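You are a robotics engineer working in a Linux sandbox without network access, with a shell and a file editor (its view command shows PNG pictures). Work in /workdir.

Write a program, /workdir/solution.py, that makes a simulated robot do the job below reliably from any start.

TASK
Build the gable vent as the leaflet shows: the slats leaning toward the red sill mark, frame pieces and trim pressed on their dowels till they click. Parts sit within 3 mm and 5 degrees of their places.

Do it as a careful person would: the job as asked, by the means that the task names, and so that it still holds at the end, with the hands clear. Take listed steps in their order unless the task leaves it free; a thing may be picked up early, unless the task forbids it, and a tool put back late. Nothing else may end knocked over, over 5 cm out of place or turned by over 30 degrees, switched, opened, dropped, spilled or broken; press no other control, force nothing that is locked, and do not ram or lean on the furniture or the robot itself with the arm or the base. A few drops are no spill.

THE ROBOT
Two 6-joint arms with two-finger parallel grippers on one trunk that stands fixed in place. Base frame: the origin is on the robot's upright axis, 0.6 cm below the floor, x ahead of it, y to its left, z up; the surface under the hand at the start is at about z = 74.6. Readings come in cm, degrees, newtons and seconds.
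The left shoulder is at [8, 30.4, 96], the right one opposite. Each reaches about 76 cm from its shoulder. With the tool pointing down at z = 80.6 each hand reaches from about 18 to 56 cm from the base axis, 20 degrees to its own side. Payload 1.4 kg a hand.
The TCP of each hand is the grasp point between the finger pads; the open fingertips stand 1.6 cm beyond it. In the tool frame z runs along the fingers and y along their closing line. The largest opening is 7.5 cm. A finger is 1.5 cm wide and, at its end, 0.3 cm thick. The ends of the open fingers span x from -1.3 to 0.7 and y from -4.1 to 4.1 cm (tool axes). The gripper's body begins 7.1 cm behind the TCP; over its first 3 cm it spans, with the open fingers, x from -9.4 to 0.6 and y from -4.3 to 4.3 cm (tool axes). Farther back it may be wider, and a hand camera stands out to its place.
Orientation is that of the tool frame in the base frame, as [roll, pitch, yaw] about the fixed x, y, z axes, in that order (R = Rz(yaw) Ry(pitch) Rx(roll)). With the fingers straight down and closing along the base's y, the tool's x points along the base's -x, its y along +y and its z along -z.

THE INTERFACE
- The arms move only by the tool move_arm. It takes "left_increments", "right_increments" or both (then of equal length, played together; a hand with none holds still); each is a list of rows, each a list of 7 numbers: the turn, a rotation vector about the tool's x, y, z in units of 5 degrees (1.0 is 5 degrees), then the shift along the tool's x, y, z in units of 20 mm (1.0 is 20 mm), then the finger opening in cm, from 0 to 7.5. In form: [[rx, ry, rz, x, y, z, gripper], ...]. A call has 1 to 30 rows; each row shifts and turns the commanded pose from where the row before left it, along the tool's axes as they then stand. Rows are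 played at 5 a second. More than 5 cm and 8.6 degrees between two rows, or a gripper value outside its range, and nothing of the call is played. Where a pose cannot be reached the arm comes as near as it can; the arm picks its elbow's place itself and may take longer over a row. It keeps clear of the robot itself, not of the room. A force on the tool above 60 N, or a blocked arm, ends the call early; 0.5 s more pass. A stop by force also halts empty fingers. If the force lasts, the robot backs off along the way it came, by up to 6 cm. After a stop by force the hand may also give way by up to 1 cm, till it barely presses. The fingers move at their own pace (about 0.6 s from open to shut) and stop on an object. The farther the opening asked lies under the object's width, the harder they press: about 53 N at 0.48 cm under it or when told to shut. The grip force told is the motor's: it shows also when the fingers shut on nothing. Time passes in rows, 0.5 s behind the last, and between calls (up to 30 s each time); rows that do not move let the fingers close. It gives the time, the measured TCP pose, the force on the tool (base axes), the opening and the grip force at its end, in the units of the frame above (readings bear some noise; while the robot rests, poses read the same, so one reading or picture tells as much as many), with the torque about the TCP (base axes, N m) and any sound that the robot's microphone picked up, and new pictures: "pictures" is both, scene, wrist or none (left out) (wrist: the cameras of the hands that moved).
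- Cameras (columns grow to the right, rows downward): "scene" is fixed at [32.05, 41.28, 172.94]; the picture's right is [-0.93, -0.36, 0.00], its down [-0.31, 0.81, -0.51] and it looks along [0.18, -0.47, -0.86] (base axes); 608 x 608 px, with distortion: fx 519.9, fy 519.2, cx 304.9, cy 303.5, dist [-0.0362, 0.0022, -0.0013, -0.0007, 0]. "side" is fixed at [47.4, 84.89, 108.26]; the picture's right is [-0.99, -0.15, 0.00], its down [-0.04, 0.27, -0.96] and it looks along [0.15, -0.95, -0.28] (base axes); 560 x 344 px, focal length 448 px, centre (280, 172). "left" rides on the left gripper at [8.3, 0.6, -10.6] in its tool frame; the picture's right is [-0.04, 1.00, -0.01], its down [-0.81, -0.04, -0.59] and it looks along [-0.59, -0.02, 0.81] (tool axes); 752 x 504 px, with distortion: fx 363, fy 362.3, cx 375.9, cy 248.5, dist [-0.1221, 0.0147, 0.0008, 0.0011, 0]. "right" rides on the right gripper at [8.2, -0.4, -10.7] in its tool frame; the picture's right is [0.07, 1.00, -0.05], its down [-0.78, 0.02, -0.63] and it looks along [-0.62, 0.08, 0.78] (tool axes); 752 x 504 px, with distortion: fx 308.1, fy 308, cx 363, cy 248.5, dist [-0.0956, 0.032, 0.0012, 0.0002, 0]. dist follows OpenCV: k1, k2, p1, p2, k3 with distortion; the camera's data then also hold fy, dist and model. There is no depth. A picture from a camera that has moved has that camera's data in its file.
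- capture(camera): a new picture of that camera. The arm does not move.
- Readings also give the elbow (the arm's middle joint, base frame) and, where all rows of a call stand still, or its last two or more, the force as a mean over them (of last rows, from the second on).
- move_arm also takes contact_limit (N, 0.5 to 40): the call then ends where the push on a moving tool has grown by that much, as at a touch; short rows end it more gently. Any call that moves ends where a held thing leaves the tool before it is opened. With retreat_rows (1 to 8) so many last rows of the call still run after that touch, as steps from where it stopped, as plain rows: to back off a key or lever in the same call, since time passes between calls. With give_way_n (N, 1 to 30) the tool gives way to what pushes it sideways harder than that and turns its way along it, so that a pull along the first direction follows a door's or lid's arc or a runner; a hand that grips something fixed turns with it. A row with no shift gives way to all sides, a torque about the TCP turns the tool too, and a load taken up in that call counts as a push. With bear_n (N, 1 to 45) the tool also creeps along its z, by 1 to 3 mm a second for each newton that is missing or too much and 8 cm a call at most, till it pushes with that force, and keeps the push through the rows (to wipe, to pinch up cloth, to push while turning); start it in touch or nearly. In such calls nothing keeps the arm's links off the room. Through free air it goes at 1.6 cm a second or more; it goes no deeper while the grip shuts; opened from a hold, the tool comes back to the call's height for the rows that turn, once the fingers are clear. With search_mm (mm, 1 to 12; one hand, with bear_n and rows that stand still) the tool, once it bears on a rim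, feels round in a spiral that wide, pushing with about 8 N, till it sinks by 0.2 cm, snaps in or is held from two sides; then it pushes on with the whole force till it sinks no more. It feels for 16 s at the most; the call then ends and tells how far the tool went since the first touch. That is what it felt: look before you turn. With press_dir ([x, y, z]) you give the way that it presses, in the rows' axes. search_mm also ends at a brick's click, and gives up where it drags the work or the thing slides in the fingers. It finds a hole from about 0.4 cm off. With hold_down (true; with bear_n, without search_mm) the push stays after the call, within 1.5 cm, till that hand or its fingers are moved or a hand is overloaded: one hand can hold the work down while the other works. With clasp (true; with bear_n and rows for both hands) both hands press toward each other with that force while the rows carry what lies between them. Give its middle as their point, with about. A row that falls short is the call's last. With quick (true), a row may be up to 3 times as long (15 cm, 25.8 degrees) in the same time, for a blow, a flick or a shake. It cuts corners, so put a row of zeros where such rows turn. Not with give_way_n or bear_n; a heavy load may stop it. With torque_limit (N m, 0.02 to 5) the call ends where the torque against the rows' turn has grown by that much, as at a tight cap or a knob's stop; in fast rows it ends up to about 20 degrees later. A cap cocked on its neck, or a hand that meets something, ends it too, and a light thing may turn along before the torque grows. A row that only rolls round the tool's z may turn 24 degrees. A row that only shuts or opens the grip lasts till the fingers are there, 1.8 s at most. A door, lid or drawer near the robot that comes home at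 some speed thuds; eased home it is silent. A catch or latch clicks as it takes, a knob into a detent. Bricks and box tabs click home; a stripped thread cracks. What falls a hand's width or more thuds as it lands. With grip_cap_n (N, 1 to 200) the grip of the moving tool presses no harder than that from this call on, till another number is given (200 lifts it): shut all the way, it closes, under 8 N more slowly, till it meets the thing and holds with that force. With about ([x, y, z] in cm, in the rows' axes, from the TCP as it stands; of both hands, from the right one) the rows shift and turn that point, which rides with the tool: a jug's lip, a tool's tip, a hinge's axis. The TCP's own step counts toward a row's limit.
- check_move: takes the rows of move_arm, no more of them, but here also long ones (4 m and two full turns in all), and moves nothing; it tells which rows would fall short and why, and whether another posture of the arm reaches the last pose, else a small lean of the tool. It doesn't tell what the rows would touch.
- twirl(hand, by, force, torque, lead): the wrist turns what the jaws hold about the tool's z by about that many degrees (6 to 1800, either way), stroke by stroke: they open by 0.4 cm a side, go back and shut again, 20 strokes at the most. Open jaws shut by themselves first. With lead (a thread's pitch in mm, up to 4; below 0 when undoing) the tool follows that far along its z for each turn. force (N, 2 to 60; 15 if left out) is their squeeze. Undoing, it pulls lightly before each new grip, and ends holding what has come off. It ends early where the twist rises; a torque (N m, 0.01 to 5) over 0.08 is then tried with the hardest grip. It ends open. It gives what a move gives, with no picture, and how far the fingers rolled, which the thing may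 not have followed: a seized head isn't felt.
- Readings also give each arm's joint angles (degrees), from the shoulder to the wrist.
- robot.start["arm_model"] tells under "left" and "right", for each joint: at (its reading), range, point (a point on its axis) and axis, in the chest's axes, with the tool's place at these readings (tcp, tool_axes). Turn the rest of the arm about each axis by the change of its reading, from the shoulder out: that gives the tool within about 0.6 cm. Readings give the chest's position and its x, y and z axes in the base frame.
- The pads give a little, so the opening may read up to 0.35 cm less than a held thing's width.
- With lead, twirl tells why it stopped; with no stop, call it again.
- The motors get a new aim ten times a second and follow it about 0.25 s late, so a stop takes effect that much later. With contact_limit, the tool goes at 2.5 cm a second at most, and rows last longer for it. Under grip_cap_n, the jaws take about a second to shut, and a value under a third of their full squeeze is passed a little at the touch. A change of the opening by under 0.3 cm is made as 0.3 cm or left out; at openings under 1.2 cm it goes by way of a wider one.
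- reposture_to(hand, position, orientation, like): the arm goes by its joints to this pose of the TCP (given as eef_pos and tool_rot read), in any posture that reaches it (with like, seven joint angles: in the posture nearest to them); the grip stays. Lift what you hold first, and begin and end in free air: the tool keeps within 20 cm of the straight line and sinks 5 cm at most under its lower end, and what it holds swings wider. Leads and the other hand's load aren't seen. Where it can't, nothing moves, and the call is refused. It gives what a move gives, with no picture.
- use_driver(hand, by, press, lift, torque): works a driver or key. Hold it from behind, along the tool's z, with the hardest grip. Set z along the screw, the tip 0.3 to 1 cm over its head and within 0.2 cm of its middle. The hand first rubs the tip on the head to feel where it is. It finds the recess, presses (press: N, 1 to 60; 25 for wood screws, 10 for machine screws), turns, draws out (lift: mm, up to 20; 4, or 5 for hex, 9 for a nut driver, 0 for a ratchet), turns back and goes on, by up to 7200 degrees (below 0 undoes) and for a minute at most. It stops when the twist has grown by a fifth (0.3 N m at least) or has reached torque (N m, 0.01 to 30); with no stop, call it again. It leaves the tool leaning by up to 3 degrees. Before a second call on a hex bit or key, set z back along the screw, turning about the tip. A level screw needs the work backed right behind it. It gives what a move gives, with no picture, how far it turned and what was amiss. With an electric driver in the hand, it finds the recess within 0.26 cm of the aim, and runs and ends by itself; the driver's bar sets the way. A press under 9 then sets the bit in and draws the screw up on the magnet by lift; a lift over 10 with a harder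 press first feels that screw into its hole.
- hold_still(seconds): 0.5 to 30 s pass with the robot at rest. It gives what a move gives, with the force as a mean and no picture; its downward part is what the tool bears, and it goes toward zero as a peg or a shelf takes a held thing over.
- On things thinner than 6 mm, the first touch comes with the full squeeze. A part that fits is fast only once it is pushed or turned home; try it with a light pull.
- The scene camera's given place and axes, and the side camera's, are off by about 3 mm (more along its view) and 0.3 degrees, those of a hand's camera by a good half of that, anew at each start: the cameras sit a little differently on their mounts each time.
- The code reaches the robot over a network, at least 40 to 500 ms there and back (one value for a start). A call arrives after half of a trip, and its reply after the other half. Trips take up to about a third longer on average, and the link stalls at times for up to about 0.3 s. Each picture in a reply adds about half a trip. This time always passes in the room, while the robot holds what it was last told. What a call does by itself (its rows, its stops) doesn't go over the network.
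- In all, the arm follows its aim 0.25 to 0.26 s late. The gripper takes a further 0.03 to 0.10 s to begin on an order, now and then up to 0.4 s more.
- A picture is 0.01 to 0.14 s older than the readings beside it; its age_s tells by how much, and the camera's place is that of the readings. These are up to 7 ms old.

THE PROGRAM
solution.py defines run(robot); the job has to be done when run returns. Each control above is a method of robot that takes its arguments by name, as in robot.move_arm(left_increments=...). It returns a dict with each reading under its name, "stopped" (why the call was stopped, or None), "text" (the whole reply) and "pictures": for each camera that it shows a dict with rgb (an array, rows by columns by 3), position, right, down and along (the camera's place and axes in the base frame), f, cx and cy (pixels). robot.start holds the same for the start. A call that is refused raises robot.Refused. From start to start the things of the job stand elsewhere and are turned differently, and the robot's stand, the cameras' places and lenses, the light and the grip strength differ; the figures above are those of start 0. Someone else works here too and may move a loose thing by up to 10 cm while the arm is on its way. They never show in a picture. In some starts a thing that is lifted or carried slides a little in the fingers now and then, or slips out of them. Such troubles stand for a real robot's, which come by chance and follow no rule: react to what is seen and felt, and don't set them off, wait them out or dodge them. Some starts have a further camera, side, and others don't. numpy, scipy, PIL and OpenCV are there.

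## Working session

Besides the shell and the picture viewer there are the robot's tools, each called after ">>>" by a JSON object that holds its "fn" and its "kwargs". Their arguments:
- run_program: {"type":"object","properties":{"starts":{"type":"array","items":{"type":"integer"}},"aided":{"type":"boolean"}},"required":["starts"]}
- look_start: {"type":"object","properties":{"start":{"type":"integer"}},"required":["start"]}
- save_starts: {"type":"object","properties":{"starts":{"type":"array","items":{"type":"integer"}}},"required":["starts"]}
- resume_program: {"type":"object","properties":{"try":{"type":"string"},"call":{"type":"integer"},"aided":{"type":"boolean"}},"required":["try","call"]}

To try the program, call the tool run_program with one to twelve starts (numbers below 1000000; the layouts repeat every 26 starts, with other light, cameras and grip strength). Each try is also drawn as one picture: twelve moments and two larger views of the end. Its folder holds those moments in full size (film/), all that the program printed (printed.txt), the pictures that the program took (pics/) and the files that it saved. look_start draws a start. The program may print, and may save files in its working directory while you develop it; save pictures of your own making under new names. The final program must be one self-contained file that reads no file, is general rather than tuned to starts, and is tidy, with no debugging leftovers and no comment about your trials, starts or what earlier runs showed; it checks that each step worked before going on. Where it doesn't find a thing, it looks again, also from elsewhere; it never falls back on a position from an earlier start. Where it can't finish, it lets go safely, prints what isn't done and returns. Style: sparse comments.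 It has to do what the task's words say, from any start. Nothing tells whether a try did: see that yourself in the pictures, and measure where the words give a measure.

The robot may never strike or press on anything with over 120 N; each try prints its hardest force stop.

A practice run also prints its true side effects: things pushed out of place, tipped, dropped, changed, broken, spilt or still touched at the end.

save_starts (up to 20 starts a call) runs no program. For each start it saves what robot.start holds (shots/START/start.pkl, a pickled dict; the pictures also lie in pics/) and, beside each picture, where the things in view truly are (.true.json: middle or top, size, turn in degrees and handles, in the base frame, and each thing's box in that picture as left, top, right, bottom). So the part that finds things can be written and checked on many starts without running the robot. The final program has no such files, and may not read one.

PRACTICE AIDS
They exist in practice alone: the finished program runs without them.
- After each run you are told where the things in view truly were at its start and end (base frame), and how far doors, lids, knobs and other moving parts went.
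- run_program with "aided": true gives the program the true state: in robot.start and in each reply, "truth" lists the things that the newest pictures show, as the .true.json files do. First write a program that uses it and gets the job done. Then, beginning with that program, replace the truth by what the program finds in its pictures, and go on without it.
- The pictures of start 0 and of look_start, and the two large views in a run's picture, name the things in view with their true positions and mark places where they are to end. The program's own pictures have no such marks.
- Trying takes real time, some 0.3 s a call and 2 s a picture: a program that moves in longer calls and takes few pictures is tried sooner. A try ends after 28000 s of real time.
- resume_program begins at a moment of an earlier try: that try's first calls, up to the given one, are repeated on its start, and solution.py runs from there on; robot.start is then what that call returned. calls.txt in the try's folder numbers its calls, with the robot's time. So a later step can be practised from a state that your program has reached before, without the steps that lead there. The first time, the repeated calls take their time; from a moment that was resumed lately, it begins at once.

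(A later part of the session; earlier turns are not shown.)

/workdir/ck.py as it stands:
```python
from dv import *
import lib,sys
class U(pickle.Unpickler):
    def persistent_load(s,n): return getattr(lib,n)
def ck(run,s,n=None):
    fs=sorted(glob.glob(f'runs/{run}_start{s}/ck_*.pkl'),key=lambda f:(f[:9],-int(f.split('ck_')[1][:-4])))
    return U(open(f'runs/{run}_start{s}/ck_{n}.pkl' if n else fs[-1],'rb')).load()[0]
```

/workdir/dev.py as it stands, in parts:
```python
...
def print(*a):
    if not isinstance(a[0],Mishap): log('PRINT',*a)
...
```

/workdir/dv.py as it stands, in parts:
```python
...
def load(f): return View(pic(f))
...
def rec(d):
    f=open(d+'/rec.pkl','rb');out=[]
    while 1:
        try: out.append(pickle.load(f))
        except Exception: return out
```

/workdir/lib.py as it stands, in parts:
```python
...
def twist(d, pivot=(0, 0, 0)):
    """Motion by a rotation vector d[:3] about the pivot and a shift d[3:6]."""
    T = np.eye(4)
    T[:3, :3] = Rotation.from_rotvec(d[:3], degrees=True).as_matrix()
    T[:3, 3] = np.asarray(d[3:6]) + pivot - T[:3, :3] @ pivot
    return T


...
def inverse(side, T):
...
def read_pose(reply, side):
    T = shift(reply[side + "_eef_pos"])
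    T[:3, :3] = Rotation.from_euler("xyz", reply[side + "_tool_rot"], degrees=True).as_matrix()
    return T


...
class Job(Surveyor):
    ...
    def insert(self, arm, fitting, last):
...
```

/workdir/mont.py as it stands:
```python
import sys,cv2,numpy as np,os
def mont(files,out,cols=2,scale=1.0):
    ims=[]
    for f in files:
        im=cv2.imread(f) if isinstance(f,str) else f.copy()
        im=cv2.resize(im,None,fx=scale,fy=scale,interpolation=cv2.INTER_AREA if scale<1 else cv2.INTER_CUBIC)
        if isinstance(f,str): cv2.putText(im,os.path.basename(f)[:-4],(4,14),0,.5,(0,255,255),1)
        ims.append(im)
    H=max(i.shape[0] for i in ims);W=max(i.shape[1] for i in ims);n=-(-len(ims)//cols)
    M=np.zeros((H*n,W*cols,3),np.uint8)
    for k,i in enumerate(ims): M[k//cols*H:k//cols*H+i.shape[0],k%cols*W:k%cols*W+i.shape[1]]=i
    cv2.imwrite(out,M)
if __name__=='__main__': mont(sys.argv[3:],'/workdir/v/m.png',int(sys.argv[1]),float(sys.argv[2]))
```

```bash
cd /workdir && cat lb ov sd.py tt.py ed.py t_r.py; rm -rf /tmp/src_ctx9_start; cp -r src /tmp/src_ctx9_start; cut -c1-200 runs/030_start41/log.txt | head -150
```

```text
#!/bin/bash
# brief log of the newest run: seats, mishaps
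n=${1:-$(ls /workdir/runs | tail -1 | cut -c1-3)}
for d in /workdir/runs/${n}_start${2:-*}; do python3 - $d ${3:-9} <<'P'
import sys,re
o='== '+sys.argv[1].split('/')[-1];n=0;lim=int(sys.argv[2])
for l in open(sys.argv[1]+'/log.txt'):
    w=l.split()
    if len(w)<2: continue
    if w[1]=='CHECKPOINT': o+=f' {w[0]}:'+''.join(x[:2] for x in w[2:])
    elif w[1]=='FRAME': o+='('+w[2]+')'
    elif w[1]=='offs': o+='.'
    elif w[1]=='close_on': o+='<'+l.split('G(')[1][0]+l.split(' c')[-1].split('.')[0]
    elif w[1]=='press': o+='p'
    elif w[1]=='TRACE': o+='T' if w[2]=='True' else 't'
    elif w[1]=='found': o+='f'
    elif w[1]=='set_down': o+='v'
    elif w[1]=='END': o+=f' END{w[0]}'
    elif 'heard' in l: o+='!' if 'snap' in l else '['+l.split(':',1)[1].strip()+']'
    elif w[1]=='!!' and ('out of reach' in l or 'stop' in l): pass
    elif w[1] in('MISHAP','PRINT','CRASH','!!') or not w[0].isdigit() or 'NONE' in l:
        n+=1;o+=' BUILT' if 'is built' in l else '\n  '+' '.join(w).replace('MISHAP ','')[-150:]+' |' if n<lim or w[1]!='MISHAP' else 'M'
print(o)
P
done
#!/bin/bash
# ov RUN START cols scale names...
d=/workdir/runs/$1_start$2/ov; c=$3; s=$4; shift 4; f=""
for n in "$@"; do [ -f $d/$n.jpg ] && f="$f $d/$n.jpg" || echo "no $n"; done
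rm -f /workdir/v/m.png; python3 /workdir/mont.py $c $s $f
from ck import *
import zlib,io
def st(run,s,c):
    f=max(x for x in glob.glob(f'runs/{run}_start{s}/st/*.z') if int(x[-6:-2])<=c)
    job,n,a=U(io.BytesIO(zlib.decompress(open(f,'rb').read()))).load();job.planner=lib.Planner(job.world);return job
def why(job):
    w=job.world;arm=[a for a in job.arms.values() if a.held][0];seat=[s for s in job.seats if not s.part][0];p=arm.held;g=inv(p.local)
    c,flip,h=job.planner.seating(arm,seat);T=w.seat_pose(seat)@flip@g;th=w.known(p)
    gaps=w.hand_clearance(T[None],2*p.shape.half[0]+.7,th)[0]
    print(f'cost {c:.1f} reach',job.planner.seatings(arm,p,seat,g[None])[0],'tip',apply(g,[0,0,TIP]),'tilt',np.degrees(np.arccos(-g[2,2])).round(1),[(n,round(x,2)) for n,x in zip(['bounds']+[t.kind for t in th],gaps.tolist()) if x<1.5],'q',arm.solve(T))
# tt.py RUN START from to name : truth of the frame and of the named things near it (frame axes)
from dv import *
import sys
run,s,a,b,name=sys.argv[1:6];last=None
for c,n,k,r in rec(f'runs/{run}_start{s}'):
    if n=='capture' and int(a)<=c<=int(b):
        f=[t for t in r['truth'] if 'back frame' in t['name']]
        if not f: continue
        f=f[0];F=inv(shift(f['centre'])@turn('z',f['yaw']))
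        o=f"{f['centre']} {f['yaw']} {f['tilt']} "+' '.join(f"{apply(F,t['centre'])}{wrap(t['yaw']-f['yaw']):.0f}/{t['tilt']}" for t in r['truth'] if name in t['name'] and norm(apply(F,t['centre']))<16)
        if o!=last: print(c,o)
        last=o
def sub(f,a,b):
    f=f if '.' in f else [x for x in __import__('glob').glob('/workdir/src/'+f+'_*.py')][0]
    s=open(f).read();assert s.count(a)==1,(f,a,s.count(a));open(f,'w').write(s.replace(a,b))
@guarded
def run(robot):
    job,=restore(robot,open('/workdir/resume.txt').read().strip());job.planner=Planner(job.world)
    if not job.seats[0].part: job.bring_frame()
    for seat in job.seats:
        if not seat.part: job.persist(seat)
    job.park();log('END')
  0 survey 
  4  see s  
  6  see s fr78/163 
  9  see l fr76/337 
 13  see r fr74/261 
 17  see l fr78/30 
 20  see l fr69/102 
 23  see l fr62/96 
 26  see l fr66/83 
 30  see r fr66/45 
 33  see r fr70/310 
 36  see r fr74/220 
 39  see r fr74/114 
 40  take_stock 
 40   see s fr79/163 
 40   see l fr77/335 
 40   see r fr74/261 
 40   see l fr79/30 
 40   see l fr69/102 
 40   see l fr62/96 
 40   see l fr66/83 
 40   see r fr66/46 
 40   see r fr71/310 
 40   see r fr74/220 
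 40   see r fr74/114 
 40   see s fr80/163 bo64/110 bo38/98 
 40   see l fr77/336 bo32/98 
 40   see r fr74/262 bo27/64 
 40   see l bo52/159 fr78/30 
 40   see l bo59/153 fr72/102 
 40   see l bo37/157 fr62/96 
 40   see l bo60/169 fr67/83 
 40   see r bo58/122 fr68/45 
 40   see r fr71/309 bo56/104 bo44/42 
 40   see r fr74/219 bo32/85 
 40   see r bo47/129 bo25/103 fr74/114 
 40   see s bo63/110 bo42/86 fr80/163 
 40   see l fr77/336 le86/179 
 40   see r fr74/262 bo25/65 bo42/55 
 40   see l bo53/142 bo42/65 fr77/30 
 40   see l ri80/133 bo70/123 fr70/102 
 40   see l bo40/138 fr68/81 
 40   see l bo70/144 fr67/83 
 40   see r bo58/122 fr68/45 
 40   see r fr71/310 bo54/104 
 40   see r fr74/219 bo32/85 
 40   see r bo46/129 le73/122 bo32/75 fr76/113 
 40   see s bo65/108 bo42/88 fr79/163 
 40   see l fr77/336 le86/179 
 40   see r bo43/55 fr74/262 
 40   see l bo54/141 fr77/30 
 40   see l ri80/133 bo71/124 fr70/102 
 40   see l bo41/138 fr69/81 
 40   see l bo71/144 fr67/83 
 40   see r bo59/119 fr67/45 
 40   see r bo52/104 fr71/310 
 40   see r bo44/54 fr74/219 
 40   see r le74/122 bo44/121 bo31/76 fr77/112 
 40   see s bo65/107 fr79/163 
 40   see l fr76/336 le86/179 
 40   see r bo44/55 fr74/262 
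 40   see l bo60/124 lo75/107 fr75/30 
 40   see l ri80/133 bo79/108 fr70/102 
 40   see l lo80/128 lo84/110 bo50/106 fr67/81 
 40   see l lo73/158 bo80/127 fr67/83 
 40   see r bo60/118 fr68/45 
 40   see r bo51/104 fr71/310 
 40   see r bo44/55 fr74/219 
 40   see r le72/122 bo42/121 bo33/65 fr77/112 
 40   see s fr79/163 
 40   see l le86/179 fr77/336 
 40   see r bo44/55 fr74/262 
 40   see l bo62/122 fr78/30 
 40   see l ri80/133 bo80/110 fr71/102 
 40   see l lo81/128 lo85/110 bo50/106 fr67/81 
 40   see l bo80/126 lo68/122 fr67/83 
 40   see r fr68/45 
 40   see r fr71/310 
 40   see r fr74/219 
 40   see r le72/122 bo45/105 bo33/65 fr77/112 
 40   see s fr79/163 
 40   see l le86/179 fr77/336 
 40   see r bo44/55 fr74/262 
 40   see l bo61/123 fr78/30 
 40   see l ri80/133 bo80/110 fr71/102 
 40   see l lo80/128 lo85/110 bo50/106 fr67/81 
 40   see l bo80/127 lo68/122 fr67/83 
 40   see r fr67/45 
 40   see r fr71/310 
 40   see r fr74/219 
 40   see r le73/122 bo47/102 bo34/65 fr77/112 
 40 sz-0.002 off[ 0.16 -0.04 -0.17] edge[ 1.    0.01 33.3 ] fr79 bo48(65.4,1/0) bo44 le80 ri74 ra71 ra74 sl80 sl81 sl82 sl77 sl81 lo79 lo76 sh78 sh67(0.2,174/7)
 40 CHECKPOINT surveyed
 40 bring_frame 
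 40  frame_grasp  -> G(r c25.0 [ 1.  -0.7 17.8  0.4  0.8  0.   0. ])  10.5s
 40  close_on frame@[62 -9 75] G(r c25.0 [ 1.  -0.7 17.8  0.4  0.8  0.   0. ])
 44   see r ra70/116 FR70/289 
 44   see s FR75/84 [ 0.07 -0.03 -0.03 -0.03 -0.    0.01]
 48   settle 0.16/0.13 in 3
 51   settle 0.27/0.15 in 2
 58  see r FR74/262 
 58  see s FR76/136 [ 0.   -0.    7.39  2.25  1.03  0.  ]
 58  frame_grasp  -> G(r c5.7 [-0.1  0.5 -7.9  0.5  1.   0.   0. ])  8.7s
 58  close_on frame@[56 -6 75] G(r c5.7 [-0.1  0.5 -7.9  0.5  1.   0.   0. ])
 63   see r FR77/220 
 63   see s FR73/125 [ 0.24  0.04  0.09  0.    0.07 -0.04]
 65   settle 0.11/0.13 in 1
 67   settle 0.12/0.15 in 1
 70  !! right hand out of reach, approached as far as the arm can : row 1 (row 1: the arm can't take that pose from this posture; short by 0.0 cm and 5.0 degrees)
 70  MISHAP the right arm was stopped: row 1 (row 1: the arm can't take that pose from this posture; short by 0.0 cm and 5.0 degrees)
 70 survey 
 73  see s fr79/148 
 76  see l fr81/196 ri82/115 le84/107 bo19/44 
 79  see l ri82/125 le86/113 fr80/231 bo39/42 
 83  see r le78/130 fr80/171 
 86  see r le68/188 bo49/102 fr66/155 
 87  take_stock 
 87   see s fr79/148 
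 87   see l ri82/115 le80/108 bo20/31 fr82/196 
 87   see l ri82/125 le86/113 bo41/37 fr80/231 
 87   see r le78/130 fr80/170 
 87   see r le67/189 bo51/102 fr66/155 
 87 bring_frame 
 87  frame_grasp  -> G(r c4.9 [ 0.9 -0.  -0.9  0.6  1.3  0.   0. ])  9.9s
 87  close_on frame@[47 -8 75] G(r c4.9 [ 0.9 -0.  -0.9  0.6  1.3  0.   0. ])
 91   see r FR79/183 
 91   see s FR78/125 [ 0.15  0.05 -0.08  0.01  0.03 -0.03]
 95   settle 0.41/0.13 in 3
 98   settle 0.32/0.15 in 2
105  see r FR79/207 
105  see s FR79/132 [ 0.    0.    1.79  0.15  0.44 -0.  ]
105 FRAME 45,-8,0
105 fill >left jamb
105  fetch >left jamb
105   close_on left jamb@[50 13 78] G(r c10.4 [ 0.4 -2.4 22.9  2.1  1.2 -0.1 12.3])
109    see r ri78/183 fr68/180 LE79/157 
109    see s bo42/69 fr80/155 LE73/61 [-0.08  0.34 -0.01 -0.03  0.01 -0.01]
113    settle 1.66/0.13 in 3
116    settle 2.23/0.15 in 2
118    MISHAP the fingers didn't get round the left jamb
118 survey 
121  see s le18/80 fr80/155 
124  see l fr66/183 le20/171 ri73/135 bo74/128 
127  see l ri71/158 bo47/139 le12/162 fr83/146 
131  see r bo51/108 ri59/111 le18/183 fr70/137 
134  see r bo48/135 le14/215 fr71/144 
135  take_stock 
135   see s fr80/155 
135   see l bo67/169 ri73/134 fr67/183 
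135   see l bo40/169 ri72/158 fr83/145 
```

```bash
cd /workdir && cut -c1-170 runs/030_start41/log.txt | awk '$1>=135 && $1<=340' | grep -v "^[0-9]*   see" | head -150; python3 tt.py 030 41 100 330 jamb
```

```text
135  take_stock 
135   found left jamb@[50 13 78] 0.80 [-0. -0.  1.]
135 bring_frame 
135 FRAME 45,-8,0
135 fill >left jamb
135  fetch >left jamb
135   close_on left jamb@[50 13 78] G(r c11.8 [ 0.5 -3.5 25.   2.5  1.   0.7  0. ])
139    see r ri72/199 bo47/130 lo83/116 fr82/132 LE81/112 
139    see s fr80/156 LE75/77 [-0.07  0.37 -0.07 -0.01 -0.01  0.02]
143    settle 1.67/0.13 in 3
146    settle 1.95/0.15 in 2
148    MISHAP the fingers didn't get round the left jamb
148 survey 
151  see s fr79/156 
154  see l ri74/179 fr57/167 le84/130 
157  see l lo87/156 le85/147 ri84/145 bo76/123 
161  see r le81/178 ri66/131 fr70/144 
164  see r le76/126 ri65/126 fr68/110 
165  take_stock 
165 bring_frame 
165 FRAME 45,-8,0
165 fill >left jamb
165  fetch >left jamb
165   close_on left jamb@[50 13 78] G(l c14.9 [-0.9 -9.7 41.3  3.4  0.8  0.   0. ])
170    see l ri80/132 bo44/114 fr84/203 LE79/90 
170    see s fr79/156 LE77/75 [ 0.05  0.24  0.02  0.01 -0.01  0.  ]
171    settle 0.07/0.13 in 0
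173    settle 0.11/0.15 in 1
174   lift L G(l c14.9 [-0.9 -9.7 41.3  3.4  0.8  0.   0. ])
175  get_ready L >left jamb
178   seating 172.8 rel 0.0
178   MISHAP no free way for the left arm
178 set_down L
178  MISHAP no free way for the left arm
178 survey 
178  MISHAP no free way for the left arm
178 set_down L
178  MISHAP no free way for the left arm
178 survey 
178  MISHAP no free way for the left arm
178 set_down L
178  MISHAP no free way for the left arm
178 survey 
178  MISHAP no free way for the left arm
178 set_down L
184 survey 
187  see s fr80/156 
190  see l bo61/149 lo75/119 lo81/107 fr73/146 
193  see l ri80/107 
196  see l ri74/223 lo84/153 bo79/131 fr66/52 
199  see l ri80/173 lo70/149 bo77/132 lo90/101 fr69/38 
203  see r fr71/188 
206  see r bo46/136 fr72/100 
209  see r bo63/101 fr66/179 
212  see r fr77/166 
213  take_stock 
213   found left jamb@[47 49 77] 0.79 [-0.  0.  1.]
213 bring_frame 
213 FRAME 45,-8,0
213 fill >left jamb
213  fetch >left jamb
213   close_on left jamb@[47 49 77] G(l c7.9 [-0.5  1.2 -4.4  3.3  0.7 -8.8 -0.2])
217    see l LE73/231 
217    see s fr79/156 LE72/80 [ 0.17 -0.25 -0.05 -0.01 -0.02 -0.01]
219    settle 0.11/0.13 in 1
221    settle 0.06/0.15 in 1
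222   lift L G(l c7.9 [-0.5  1.2 -4.4  3.3  0.7 -8.8 -0.2])
223  get_ready L >left jamb
226   seating 3.5 rel 0.0
226  mount L >left jamb
232   offs [-0.19 -0.33  4.5 ] [-0.1  -0.33  4.13]
234   settle 0.08/0.12 in 1
243   settle 0.04/0.07 in 6
244   felt [0.14 0.15 0.04] [0.01 0.15 0.12]
245   back_out L 
245    felt [0.06 0.06 0.18] [-0.    0.06  0.24]
247    frame_came L
250     see l fr78/146 
250     see s fr77/102 
250   MISHAP INJECTED
250 survey 
254  see s le35/47 fr80/153 
257  see r fr67/278 bo37/39 
260  see r fr70/298 
261  take_stock 
261 bring_frame 
261 FRAME 45,-8,-0
261 fill >left jamb
261  get_ready L >left jamb
264   seating 2.3 rel 0.0
264  mount L >left jamb
269   offs [0.15 0.31 3.11] [0.08 0.31 3.49]
273   settle 0.13/0.12 in 3
278   settle 0.03/0.07 in 2
279   felt [0.05 0.02 0.05] [0.09 0.02 0.14]
283   offs [0.01 0.02 0.14] [0.06 0.02 0.23]
288  see l fr75/184 LE81/117 
288  see r ri73/126 fr73/155 LE71/135 [-0.08  0.01 -0.02  0.    0.01 -0.02]
288  press   
296   settle 0.12/0.12 in 3
297   !! heard : snap
302  see l LE0/0 
302  see r bo42/43 fr72/246 LE73/157 [ 0.07  0.05 -0.08  0.02 -0.02  0.03]
302 truth ([36.7, -8.2, 78.9], 0.0, 0) ([45.2, -8.3, 75.8], 0.0, 0)
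302 CHECKPOINT right jamb
302 fill >right jamb
302  fetch >right jamb
302   close_on right jamb@[51 21 78] G(l c15.3 [ -0.7   8.  -32.9   3.4   0.8  -0.   -0. ])
307    see l bo66/218 lo72/128 fr73/209 RI80/111 
307    see s fr75/135 RI75/80 [ 0.03  0.06 -0.06  0.01  0.05  0.02]
311    settle 0.30/0.13 in 3
313    settle 0.07/0.15 in 1
314   lift L G(l c15.3 [ -0.7   8.  -32.9   3.4   0.8  -0.   -0. ])
315  get_ready L >right jamb
318   seating 11.9 rel 0.0
318  mount L >right jamb
324   offs [0.6  0.17 4.42] [0.53 0.17 4.18]
328   settle 0.12/0.12 in 3
340   settle 0.37/0.07 in 9
104 [45.2, -8.3, 75.8] 0.0 0 
177 [45.2, -8.4, 75.8] 0.0 0 
231 [45.2, -8.4, 75.8] 0.0 0 [-8.5 -0.2  7.3]0/1
236 [45.2, -8.4, 75.8] 0.0 0 [-8.5  0.   4.5]0/1
249 [45.2, -8.3, 75.8] 0.0 0 [-8.5 -0.1  9.9]0/2
254 [45.2, -8.3, 75.8] 0.0 0 
268 [45.2, -8.3, 75.8] 0.0 0 [-8.3  0.3  6.3]0/2
275 [45.2, -8.3, 75.8] 0.0 0 [-8.7  0.1  4.2]0/1
282 [45.2, -8.3, 75.8] 0.0 0 [-8.5  0.1  3.2]0/0
301 [45.2, -8.3, 75.8] 0.0 0 [-8.5  0.1  3.1]0/0
323 [45.2, -8.3, 75.8] 0.0 0 [-8.5  0.1  3.1]0/0 [8.9 0.2 7.3]0/1
330 [45.2, -8.3, 75.8] 0.0 0 [-8.5  0.1  3.1]0/0 [8.3 0.  4.2]0/0
```

```bash
cd /workdir && ./ov 030 41 3 0.6 109r 109s 121s 124l 131r 134r
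```

```text
(no output)
```

View /workdir/v/m.png

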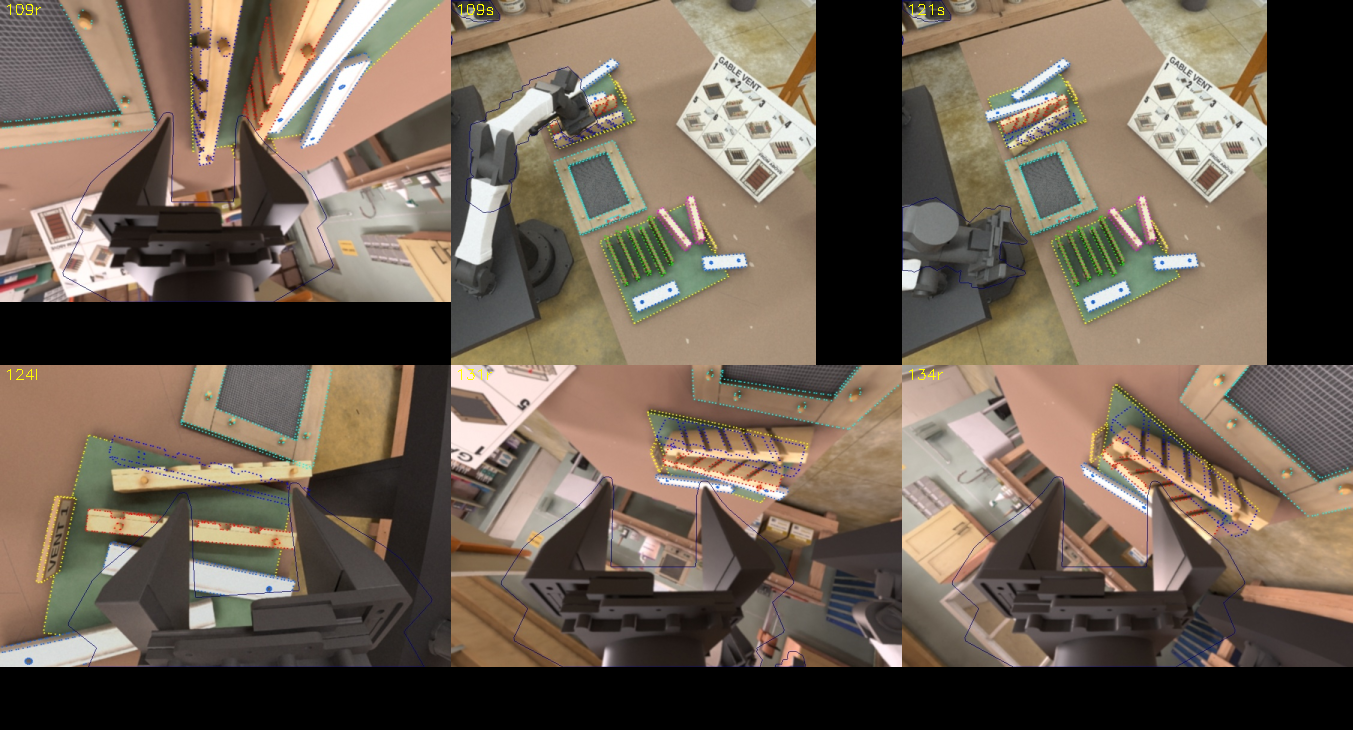

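```bash
cd /workdir && cat > /tmp/e.py <<'E'
from dv import *
np.set_printoptions(precision=2,suppress=True,linewidth=200)
for c,n,k,r in rec('runs/030_start41'):
    if n=='move_arm' and (105<=c<=118 or 135<=c<=148 or 66<=c<=70):
        s='right' if 'right_increments' in k else 'left'
        print(c,s[0],len(k[s+'_increments']),r[s+'_joint angles'],r[s+'_eef_pos'],r[s+'_contact_force'],r[s+'_wrist_torque'],[ (a,b) for a,b in r.items() if 'reach' in a or 'allow' in a])
import pickle
print(pickle.load(open('shots/0/start.pkl','rb'))['arm_model']['right'])
E
python3 - < /tmp/e.py; cut -c1-170 runs/030_start41/log.txt | awk '$1>=340 && $1<=440' | head -80
```

```text
66 r 3 [31.6, 45.5, 0.0, 88.7, 41.0, 81.0, -74.9] [43.88, -8.58, 77.29] [0.4, -0.3, 2.0] [-0.1, 0.06, 0.0] [("right joints allow a turn about the tool's z of", [200.0, -40.0])]
67 r 2 [31.6, 45.8, 0.0, 88.7, 41.4, 81.0, -74.5] [43.67, -8.71, 77.03] [-2.8, -2.4, 1.2] [-0.02, -0.02, 0.03] [("right joints allow a turn about the tool's z of", [200.0, -40.0])]
68 r 2 [31.6, 46.1, 0.0, 88.4, 41.5, 80.9, -74.6] [43.66, -8.68, 76.91] [-5.3, -4.4, 1.4] [0.31, -0.59, 0.1] [("right joints allow a turn about the tool's z of", [200.0, -40.0])]
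69 r 29 [41.4, 67.1, 0.0, 47.2, 53.9, 95.2, 36.0] [44.69, 5.57, 77.24] [5.1, 3.0, -2.7] [0.07, -0.14, 0.65] [("right joints allow a turn about the tool's z of", [70.0, -160.0])]
70 r 2 [41.6, 67.2, 0.0, 47.3, 53.4, 95.1, 35.2] [44.72, 5.76, 77.15] [0.1, 0.0, -0.1] [0.03, 0.0, 0.03] [('right hand out of reach, approached as far as the arm can', "row 1 (row 1: the arm can't take that pose from this posture; short by 0.0 cm and 5.0 degrees)"), ("right joints allow a turn about the tool's z of", [80.0, -160.0])]
106 r 17 [46.8, 54.0, 0.0, 56.2, 42.6, 96.5, 42.9] [44.0, 12.0, 85.65] [-6.2, -7.0, -0.8] [0.06, 0.0, 0.05] [("right joints allow a turn about the tool's z of", [70.0, -160.0])]
110 r 5 [46.0, 58.1, 0.0, 54.5, 41.1, 95.6, 42.4] [44.77, 12.03, 82.9] [-6.5, -6.2, 0.2] [-0.03, 0.01, -0.07] [("right joints allow a turn about the tool's z of", [70.0, -160.0])]
111 r 2 [46.0, 58.2, 0.0, 54.6, 41.3, 95.6, 42.2] [44.65, 11.91, 82.71] [-0.5, 0.4, 0.0] [-0.02, -0.02, -0.02] [("right joints allow a turn about the tool's z of", [70.0, -160.0])]
112 r 3 [46.1, 58.2, 0.0, 54.5, 42.1, 95.8, 42.2] [44.45, 11.72, 82.63] [1.6, 2.0, 0.5] [-0.03, 0.05, -0.07] [("right joints allow a turn about the tool's z of", [70.0, -160.0])]
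113 r 3 [46.0, 58.3, 0.0, 54.8, 41.9, 95.6, 42.2] [44.45, 11.63, 82.44] [-9.1, -9.3, -1.3] [0.0, -0.06, -0.05] [("right joints allow a turn about the tool's z of", [70.0, -160.0])]
114 r 6 [45.6, 62.9, 0.0, 51.4, 39.6, 95.8, 42.0] [45.72, 12.38, 80.27] [-6.1, -6.0, 1.3] [-0.03, 0.02, -0.02] [("right joints allow a turn about the tool's z of", [70.0, -160.0])]
115 r 3 [45.7, 63.0, 0.0, 51.3, 41.0, 95.6, 41.8] [45.22, 12.01, 79.98] [-2.7, -2.0, 1.5] [0.02, -0.02, -0.06] [("right joints allow a turn about the tool's z of", [70.0, -160.0])]
116 r 3 [45.7, 63.3, 0.0, 51.5, 40.9, 95.5, 41.8] [45.11, 11.97, 79.61] [-0.3, -0.8, 1.0] [0.0, 0.03, 0.0] [("right joints allow a turn about the tool's z of", [70.0, -160.0])]
117 r 2 [45.7, 63.3, 0.0, 51.5, 40.9, 95.5, 41.8] [45.1, 11.97, 79.61] [-0.3, 0.8, 0.2] [-0.04, 0.01, 0.0] [("right joints allow a turn about the tool's z of", [70.0, -160.0])]
118 r 7 [46.5, 52.3, 0.0, 60.9, 45.5, 95.7, 42.6] [41.92, 9.75, 84.29] [4.6, 4.3, -1.0] [0.07, 0.0, 0.07] [("right joints allow a turn about the tool's z of", [70.0, -160.0])]
135 r 25 [-23.7, -32.3, 0.0, 104.4, 47.0, 87.5, -1.6] [32.07, -40.76, 116.01] [1.5, 0.6, 1.5] [-0.09, -0.04, 0.03] [("right joints allow a turn about the tool's z of", [120.0, -120.0])]
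136 r 30 [51.3, 52.4, 0.0, 56.6, 45.2, 102.3, 25.5] [41.61, 11.8, 86.35] [-0.8, -2.8, 1.5] [0.0, 0.04, 0.05] [("right joints allow a turn about the tool's z of", [90.0, -150.0])]
140 r 6 [49.4, 57.1, 0.0, 55.1, 42.9, 100.7, 23.9] [43.18, 11.35, 83.11] [-6.5, -6.7, -1.0] [-0.02, -0.02, -0.05] [("right joints allow a turn about the tool's z of", [90.0, -140.0])]
141 r 2 [48.9, 57.2, 0.0, 55.0, 43.4, 99.7, 23.5] [43.25, 11.04, 83.02] [-3.1, -2.0, 0.4] [0.01, -0.03, -0.06] [("right joints allow a turn about the tool's z of", [90.0, -140.0])]
142 r 2 [48.9, 57.5, 0.0, 54.4, 45.0, 99.7, 23.5] [42.98, 10.7, 82.81] [2.6, 3.0, 0.3] [-0.01, 0.01, -0.02] [("right joints allow a turn about the tool's z of", [90.0, -140.0])]
143 r 3 [48.8, 57.6, 0.0, 54.5, 45.4, 99.7, 23.5] [42.86, 10.47, 82.65] [-8.9, -11.0, -0.8] [0.07, -0.05, 0.0] [("right joints allow a turn about the tool's z of", [90.0, -140.0])]
144 r 7 [48.3, 63.4, 0.0, 50.5, 41.6, 99.6, 23.1] [44.53, 11.66, 79.78] [-4.8, -5.5, 0.7] [0.0, -0.03, -0.05] [("right joints allow a turn about the tool's z of", [90.0, -140.0])]
145 r 2 [48.1, 63.5, 0.0, 50.3, 43.1, 99.4, 22.7] [44.29, 11.15, 79.68] [-3.1, -2.0, 0.8] [0.0, -0.06, -0.11] [("right joints allow a turn about the tool's z of", [90.0, -140.0])]
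146 r 3 [47.9, 63.6, 0.0, 50.3, 44.1, 99.4, 22.7] [44.18, 10.68, 79.52] [-5.2, -6.7, 0.2] [0.03, -0.02, -0.04] [("right joints allow a turn about the tool's z of", [90.0, -140.0])]
147 r 2 [47.9, 63.6, 0.0, 50.3, 44.1, 99.4, 22.7] [44.18, 10.68, 79.52] [-5.9, -6.9, 0.0] [0.01, -0.05, -0.07] [("right joints allow a turn about the tool's z of", [90.0, -140.0])]
148 r 8 [49.1, 53.3, 0.0, 57.3, 50.0, 99.8, 23.9] [41.09, 8.94, 84.76] [4.2, 6.3, -0.3] [0.09, 0.02, 0.06] [("right joints allow a turn about the tool's z of", [90.0, -140.0])]
{'at': [-17.69, 6.2, 0.0, 102.1, 71.07, 90.57, -18.52], 'range': [[-148.0, 173.0], [-88.0, 118.0], [0.0, 0.0], [2.0, 175.0], [-88.0, 88.0], [2.0, 178.0], [-118.0, 118.0]], 'point': [[6.0, -30.0, -4.09], [7.91, -30.61, 0.0], [7.91, -30.61, 0.0], [10.62, -31.47, 26.25], [34.58, -39.11, 24.25], [38.42, -40.34, 16.89], [34.68, -39.18, 13.32]], 'axis': [[0.0, 0.0, 1.0], [0.3038, 0.9527, 0.0], [0.0, 0.0, 0.0], [0.3038, 0.9527, 0.0], [0.3038, 0.9527, 0.0], [-0.9527, 0.3038, -0.0109], [0.0073, -0.0128, -0.9999]], 'slides': [False, False, False, False, False, False, False], 'tcp': [30.38, -39.42, 0.19], 'tool_axes': [[-0.9999, -0.0145, -0.0071], [-0.0144, 0.9998, -0.0129], [0.0073, -0.0128, -0.9999]]}
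340   settle 0.37/0.07 in 9
341   felt [0.05 0.05 0.07] [0.03 0.05 0.08]
345   see l fr57/272 le73/224 RI74/71 
345   see r fr60/132 le61/124 RI74/186 [ 0.01 -0.17  0.02  0.01 -0.01  0.01]
345   offs [-0.01 -0.04  0.18] [ 0.02 -0.04  0.13]
350  see l le70/259 fr67/157 RI76/120 
350  see r fr58/133 le64/124 RI76/230 [-0.12 -0.14  0.12 -0.01 -0.03 -0.04]
350  press   
354   see r bo76/137 fr73/136 RI65/313 [ 0.01  0.48  0.08  0.01 -0.   -0.01]
358   settle 1.43/0.12 in 3
364   !! stopped : stopped in row 4 (right hand): the arm was blocked (hand on something outside); the commanded pose is now the measured one
364   !! stops so far : 1
364   !! stopped in row 4 (right hand) : the arm was blocked (hand on something outside); the commanded pose is now the measured one
365   !! stops so far : 1
366   !! stops so far : 1
367  !! stops so far : 1
369  see l bo69/131 fr58/125 RI77/276 
369  see r bo70/143 fr76/141 RI70/288 [ 0.35  0.22 -0.02  0.01 -0.01  0.02]
369  press   
369   MISHAP no way to press the right jamb
369 survey 
370  !! stops so far : 1
371  !! stops so far : 1
372  !! stops so far : 1
373  see s fr68/124 
374  !! stops so far : 1
375  !! stops so far : 1
376  see l ri77/221 le76/204 fr65/159 
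377  !! stops so far : 1
378  !! stops so far : 1
379  see l ri71/168 fr74/107 
380  !! stops so far : 1
381  !! stops so far : 1
382  !! stops so far : 1
383  see r fr65/217 ri63/132 le75/125 
384  !! stops so far : 1
385  !! stops so far : 1
386  see r ri79/146 fr69/123 
387  !! stops so far : 1
387  take_stock 
387   see s fr69/120 
387   see l ri77/221 le76/204 fr65/162 
387   see l ri71/168 fr74/108 
387   see r fr65/198 ri62/132 le75/125 
387   see r ri79/146 fr69/122 
387 bring_frame 
387 FRAME 45,-8,-0
387 fill >right jamb
388  !! stops so far : 1
390  see l RI0/0 
390  see r RI0/0 [0. 0. 0. 0. 0. 0.]
390  MISHAP the right jamb isn't where it should be
390 survey 
391  !! stops so far : 1
392  see s fr69/120 
393  !! stops so far : 1
394  !! stops so far : 1
395  see l fr68/215 ri66/198 bo79/101 
396  !! stops so far : 1
397  !! stops so far : 1
398  see l ri58/126 fr75/121 le79/101 
399  !! stops so far : 1
400  !! stops so far : 1
401  !! stops so far : 1
402  see r fr69/149 ri77/133 le75/129 
403  !! stops so far : 1
404  !! stops so far : 1
405  see r le76/155 fr72/148 
406  !! stops so far : 1
406  take_stock 
406   see s fr69/120 
406   see l fr68/215 ri66/198 bo79/101 
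406   see l ri57/126 fr75/121 le79/101 
406   see r fr70/149 ri77/133 le75/129 
406   see r le76/155 fr72/148 
406 bring_frame 
406 FRAME 45,-8,-0
406 fill >right jamb
407  !! stops so far : 1
409  see l RI0/0 
```

```bash
cd /workdir && cat > cm.py <<'E'
# cm.py RUN START side from to : commanded joints (never reset / reset at troubles) against the readings
from dv import *
import sys
np.set_printoptions(precision=1,suppress=True,linewidth=200)
run,s,side,a,b=sys.argv[1:6]
C=D=None
for c,n,k,r in rec(f'runs/{run}_start{s}'):
    if C is None:
        st=pickle.load(open(f'shots/{int(s)%26}/start.pkl','rb'))
    if n=='move_arm' and side+'_increments' in k:
        M=read_pose(r,side)
        if C is None: C=D=M;continue
        for row in k[side+'_increments']:
            T=twist(np.array(row[:6])*(5,5,5,2,2,2));C=C@T;D=D@T
        tr=r['stopped'] or next((v for kk,v in r.items() if 'out of reach' in kk),None)
        if int(a)<=c<=int(b): print(c,inverse(side,M),inverse(side,C)-inverse(side,M),inverse(side,D)-inverse(side,M),tr or '')
        if tr: D=M
E
python3 cm.py 030 41 right 52 135; python3 - <<'E'
import sys;sys.path.insert(0,'/workdir')
from dv import *
for c,n,k,r in rec('runs/030_start41'):
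    if c in(69,70): print(r['text'][:900])
E
```

```text
52 [  9.   66.1 -40.5 -45.2  -2.4  -6.8] [ 0.5  0.1  2.1 -1.   0.3 -0. ] [ 0.5  0.1  2.1 -1.   0.3 -0. ] 
53 [  31.8   50.2  -10.   -33.6  -14.1 -110. ] [ 0.3 -0.4 -0.1 -1.4 -0.5 -3.9] [ 0.3 -0.4 -0.1 -1.4 -0.5 -3.9] 
54 [  31.8   50.3  -10.9  -33.3  -14.4 -112.6] [ 0.3 -0.5  0.8 -1.7 -0.2 -1.3] [ 0.3 -0.5  0.8 -1.7 -0.2 -1.3] 
55 [  33.    46.1  -24.1  -15.6  -14.2 -115.3] [ 0.8 -1.8  1.5 -0.4  0.6 -0.4] [ 0.8 -1.8  1.5 -0.4  0.6 -0.4] 
59 [ 30.8  41.1  -3.3 -42.6   8.7  74.5] [ 0.4 -1.2  1.4 -0.8  0.9  0.5] [ 0.4 -1.2  1.4 -0.8  0.9  0.5] 
60 [ 30.8  41.1  -3.3 -42.6   8.7  74.5] [ 0.4 -1.2  1.4 -0.8  0.9  0.5] [ 0.4 -1.2  1.4 -0.8  0.9  0.5] 
64 [ 31.2  43.7  -1.7 -46.7   9.   75.1] [ 1.   0.8  1.2 -1.1  0.8 -0.1] [ 1.   0.8  1.2 -1.1  0.8 -0.1] 
65 [ 31.3  44.2  -1.7 -46.8   9.   75. ] [ 1.   0.7  0.4 -1.   0.8 -0.4] [ 1.   0.7  0.4 -1.   0.8 -0.4] 
66 [ 31.6  45.4  -1.3 -49.    9.   74.8] [ 1.   1.   1.1 -0.7  0.9 -0.8] [ 1.   1.   1.1 -0.7  0.9 -0.8] 
67 [ 31.6  45.9  -1.5 -48.5   9.   74.6] [ 1.   0.7  0.8 -0.5  0.8 -0.6] [ 1.   0.7  0.8 -0.5  0.8 -0.6] 
68 [ 31.6  46.1  -1.6 -48.5   9.1  74.6] [ 1.   0.5  0.9 -0.4  0.8 -0.6] [ 1.   0.5  0.9 -0.4  0.8 -0.6] 
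69 [ 41.4  67.1 -42.8 -36.   -5.2 -36.1] [ 0.3 -1.9  2.2  2.4  0.2 -3.9] [ 0.3 -1.9  2.2  2.4  0.2 -3.9] 
70 [ 41.6  67.2 -42.7 -36.6  -5.  -35.2] [ 0.2 -2.   2.1  3.   0.  -4.8] [ 0.2 -2.   2.1  3.   0.  -4.8] row 1 (row 1: the arm can't take that pose from this posture; short by 0.0 cm and 5.0 degrees)
71 [-24.5 -34.9  17.2 -42.6   3.9   2. ] [ 10.7  -2.2  -4.6   8.7 -13.9  -5.6] [ 4.2 -0.8  3.2 -2.8 -3.5 -1.6] 
81 [ 19.8   5.3  23.  -67.3  15.1  39.3] [ 3.3 -0.3 -0.5  2.6 -4.2 -5.7] [ 1.4  3.3 -0.7 -2.5 -0.2 -0.5] 
84 [ 34.7   7.9  30.6 -93.5  19.   79.8] [ 2.9  1.4 -2.2  2.7 -5.1 -4.4] [ 0.8  3.9 -1.2 -2.4 -0.2  0.2] 
87 [-23.3 -32.3  16.1 -44.4   2.1   1.3] [  9.7  -2.5  -4.8   9.5 -13.2  -5.8] [ 3.8 -1.1  2.6 -2.  -3.3 -2.1] 
88 [ 42.1  34.8   8.5 -44.6  -1.3  57.4] [ 2.1  2.5 -3.9  4.1  0.7 -5.9] [ 0.6  4.2 -3.5 -0.8 -0.3  0.2] 
92 [ 40.9  39.7   8.9 -50.2   0.2  58. ] [ 1.8  1.3 -2.2  3.4  1.4 -5.9] [ 0.3  3.7 -3.2 -0.6  0.6  0.2] 
93 [ 40.5  39.6   8.5 -49.5   0.8  58.7] [ 1.8  1.5 -2.9  4.3  1.4 -6.3] [ 0.3  3.9 -3.9  0.4  0.5 -0.2] 
94 [ 40.4  39.6   8.5 -49.5   0.8  58.5] [ 1.8  1.5 -3.3  4.8  1.5 -6.5] [ 0.3  3.9 -4.3  0.9  0.6 -0.5] 
95 [ 40.4  39.7   7.8 -48.5   1.   58.6] [ 1.8  1.4 -2.6  4.2  1.5 -6.8] [ 0.3  3.8 -3.6  0.3  0.5 -0.7] 
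96 [ 40.4  41.    8.1 -51.2   1.1  58. ] [ 1.8  1.5 -1.9  3.5  1.3 -6.5] [ 0.3  4.1 -3.3 -0.2  0.4 -0.4] 
97 [ 40.3  41.1   8.3 -51.1   1.   58.5] [ 1.8  1.4 -2.1  3.9  1.2 -6.1] [ 0.3  4.  -3.5  0.2  0.3 -0. ] 
98 [ 40.4  41.1   8.4 -51.    1.1  58.5] [ 1.8  1.4 -2.2  4.   1.1 -6.2] [ 0.3  4.  -3.6  0.3  0.2 -0.1] 
99 [ 40.3  41.2   8.4 -51.2   0.8  58.6] [ 1.9  1.3 -2.2  4.2  1.3 -6.2] [ 0.3  3.9 -3.6  0.5  0.4 -0.2] 
100 [ 42.2  39.4  11.1 -52.8   0.7  50.7] [ 2.1 -0.8 -2.6  4.7  0.3 -8.1] [ 0.5  1.4 -2.8  0.2 -0.5 -1.8] 
101 [ 42.2  38.9  11.3 -52.9   0.7  49.8] [ 2.1 -0.3 -2.7  4.7  0.3 -7.2] [ 0.5  1.9 -3.   0.2 -0.5 -0.9] 
102 [ 42.3  29.    4.  -34.7   1.   48.8] [ 1.9  1.8 -5.6  5.3  1.  -6.4] [ 0.5  2.4 -3.4  0.   0.2 -0.4] 
106 [ 46.8  54.  -33.8 -47.4  -6.6 -43. ] [ 0.4  5.5 -9.3  7.2 -1.2 -5. ] [ 0.4  4.6 -5.5  1.  -0.2 -0.4] 
110 [ 46.   58.1 -35.5 -48.9  -5.6 -42.4] [ 0.   5.1 -8.6  6.3 -0.5 -4.4] [ 0.   5.2 -6.7  1.3  0.4  0.2] 
111 [ 46.   58.2 -35.3 -48.7  -5.6 -42.2] [ 0.2  5.1 -8.9  7.7 -0.8 -4.5] [ 0.2  5.1 -6.9  2.5 -0.   0.1] 
112 [ 46.1  58.3 -35.5 -47.9  -5.8 -42.2] [ 0.3  5.1 -8.8  7.3 -1.  -4.6] [ 0.3  5.1 -6.7  2.1 -0.2  0.1] 
113 [ 45.9  58.3 -35.3 -48.1  -5.6 -42.2] [ 0.4  5.1 -9.1  7.2 -1.1 -4.8] [ 0.4  5.  -7.   2.  -0.3 -0.1] 
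114 [ 45.6  62.9 -38.7 -50.4  -5.7 -42. ] [ 0.1  5.6 -9.4  7.2 -0.9 -4.4] [ 0.1  6.4 -9.   2.9 -0.   0.2] 
115 [ 45.7  63.  -38.8 -48.9  -5.6 -41.8] [ 0.2  5.5 -9.4  7.6 -0.7 -4.6] [ 0.2  6.2 -8.9  3.3  0.   0.1] 
116 [ 45.7  63.4 -38.7 -49.   -5.5 -41.8] [ 0.3  5.2 -9.6  7.8 -0.9 -4.8] [ 0.3  5.9 -9.   3.4 -0.2 -0.1] 
117 [ 45.7  63.4 -38.6 -49.   -5.5 -41.8] [ 0.3  5.2 -9.6  7.8 -0.9 -4.8] [ 0.3  5.9 -9.1  3.4 -0.2 -0.1] 
118 [ 46.5  52.2 -29.  -44.5  -5.7 -42.6] [ 0.7  3.9 -9.   8.  -1.1 -5.3] [ 0.5  3.2 -5.4  1.9 -0.5 -0.4] 
119 [-24.1 -32.2  14.4 -40.6   3.6   2. ] [ 10.   -2.4  -4.1   8.4 -13.   -5.9] [ 4.1 -1.1  3.5 -3.  -3.2 -1.8] 
129 [ 29.4  21.8  -3.4 -62.3  13.6  50.4] [ 1.9  2.3 -3.2  2.3 -3.6 -4.2] [ 1.2  3.7 -2.4 -1.8 -0.3 -0.1] 
132 [ 37.9  31.3  -4.6 -75.8   6.5  71.2] [ 1.2  3.  -4.5  3.5 -4.1 -3.8] [ 0.8  3.9 -3.4 -1.1 -0.9  0.1] 
135 [-23.7 -32.3  14.4 -43.    2.5   1.6] [ 10.1  -2.2  -4.1   9.3 -13.6  -6.2] [ 4.2 -0.9  3.4 -2.2 -3.6 -2.4] 
time_s: 172.5
left_eef_pos: [31.8, 39.38, 114.26]
left_tool_rot: [-179.8, 60.4, -159.9]
left_contact_force: [2.2, -0.2, 4.1]
left_wrist_torque: [-0.01, 0.08, 0.0]
left_width: 7.5
left_gripper_force: 0.0
left_joint angles: [-20.0, -35.3, 0.0, 109.6, 45.3, 89.9, 0.0]
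left_elbow: [-6.41, 25.49, 117.6]
right_eef_pos: [44.69, 5.57, 77.24]
right_tool_rot: [177.2, 12.5, -175.5]
right_contact_force: [5.1, 3.0, -2.7]
right_wrist_torque: [0.07, -0.14, 0.65]
right_width: 3.68
right_gripper_force: 60.0
right_joint angles: [41.4, 67.1, 0.0, 47.2, 53.9, 95.2, 36.0]
right_elbow: [25.71, -12.6, 106.32]
right joints allow a turn about the tool's z of: [70.0, -160.0]
chest position: [-0.0, 0.01, 96.0]
chest axes: [[1.0, 0.0, -0.0001], [0.0, 1.0, 0.0], [0.0001, 0.0, 1.0]]
time_s: 174.3
left_eef_pos: [31.8, 39.38, 114.26]
left_tool_rot: [-179.8, 60.4, -159.9]
left_contact_force: [1.8, 0.0, 3.7]
left_mean force: [1.63, 0.41, 3.16]
left_wrist_torque: [-0.01, 0.08, -0.03]
left_width: 7.5
left_gripper_force: 0.0
left_joint angles: [-20.0, -35.3, 0.0, 109.6, 45.3, 89.9, 0.0]
left_elbow: [-6.41, 25.49, 117.6]
right_eef_pos: [44.72, 5.76, 77.15]
right_tool_rot: [177.0, 12.8, -174.5]
right_contact_force: [0.1, 0.0, -0.1]
right_mean force: [0.25, 0.46, 0.18]
right_wrist_torque: [0.03, 0.0, 0.03]
right_width: 5.66
right_gripper_force: 0.1
right_joint angles: [41.6, 67.2, 0.0, 47.3, 53.4, 95.1, 35.2]
right_elbow: [25.69, -12.49, 106.22]
right hand out of reach, approached as far as the arm can: row 1 (row 1: the arm can't take that pose from this posture; short by 0.0 cm and 5.0 degrees)
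right joints allow a turn about the tool's z of: [80.0, -160.0]
chest position: 
```

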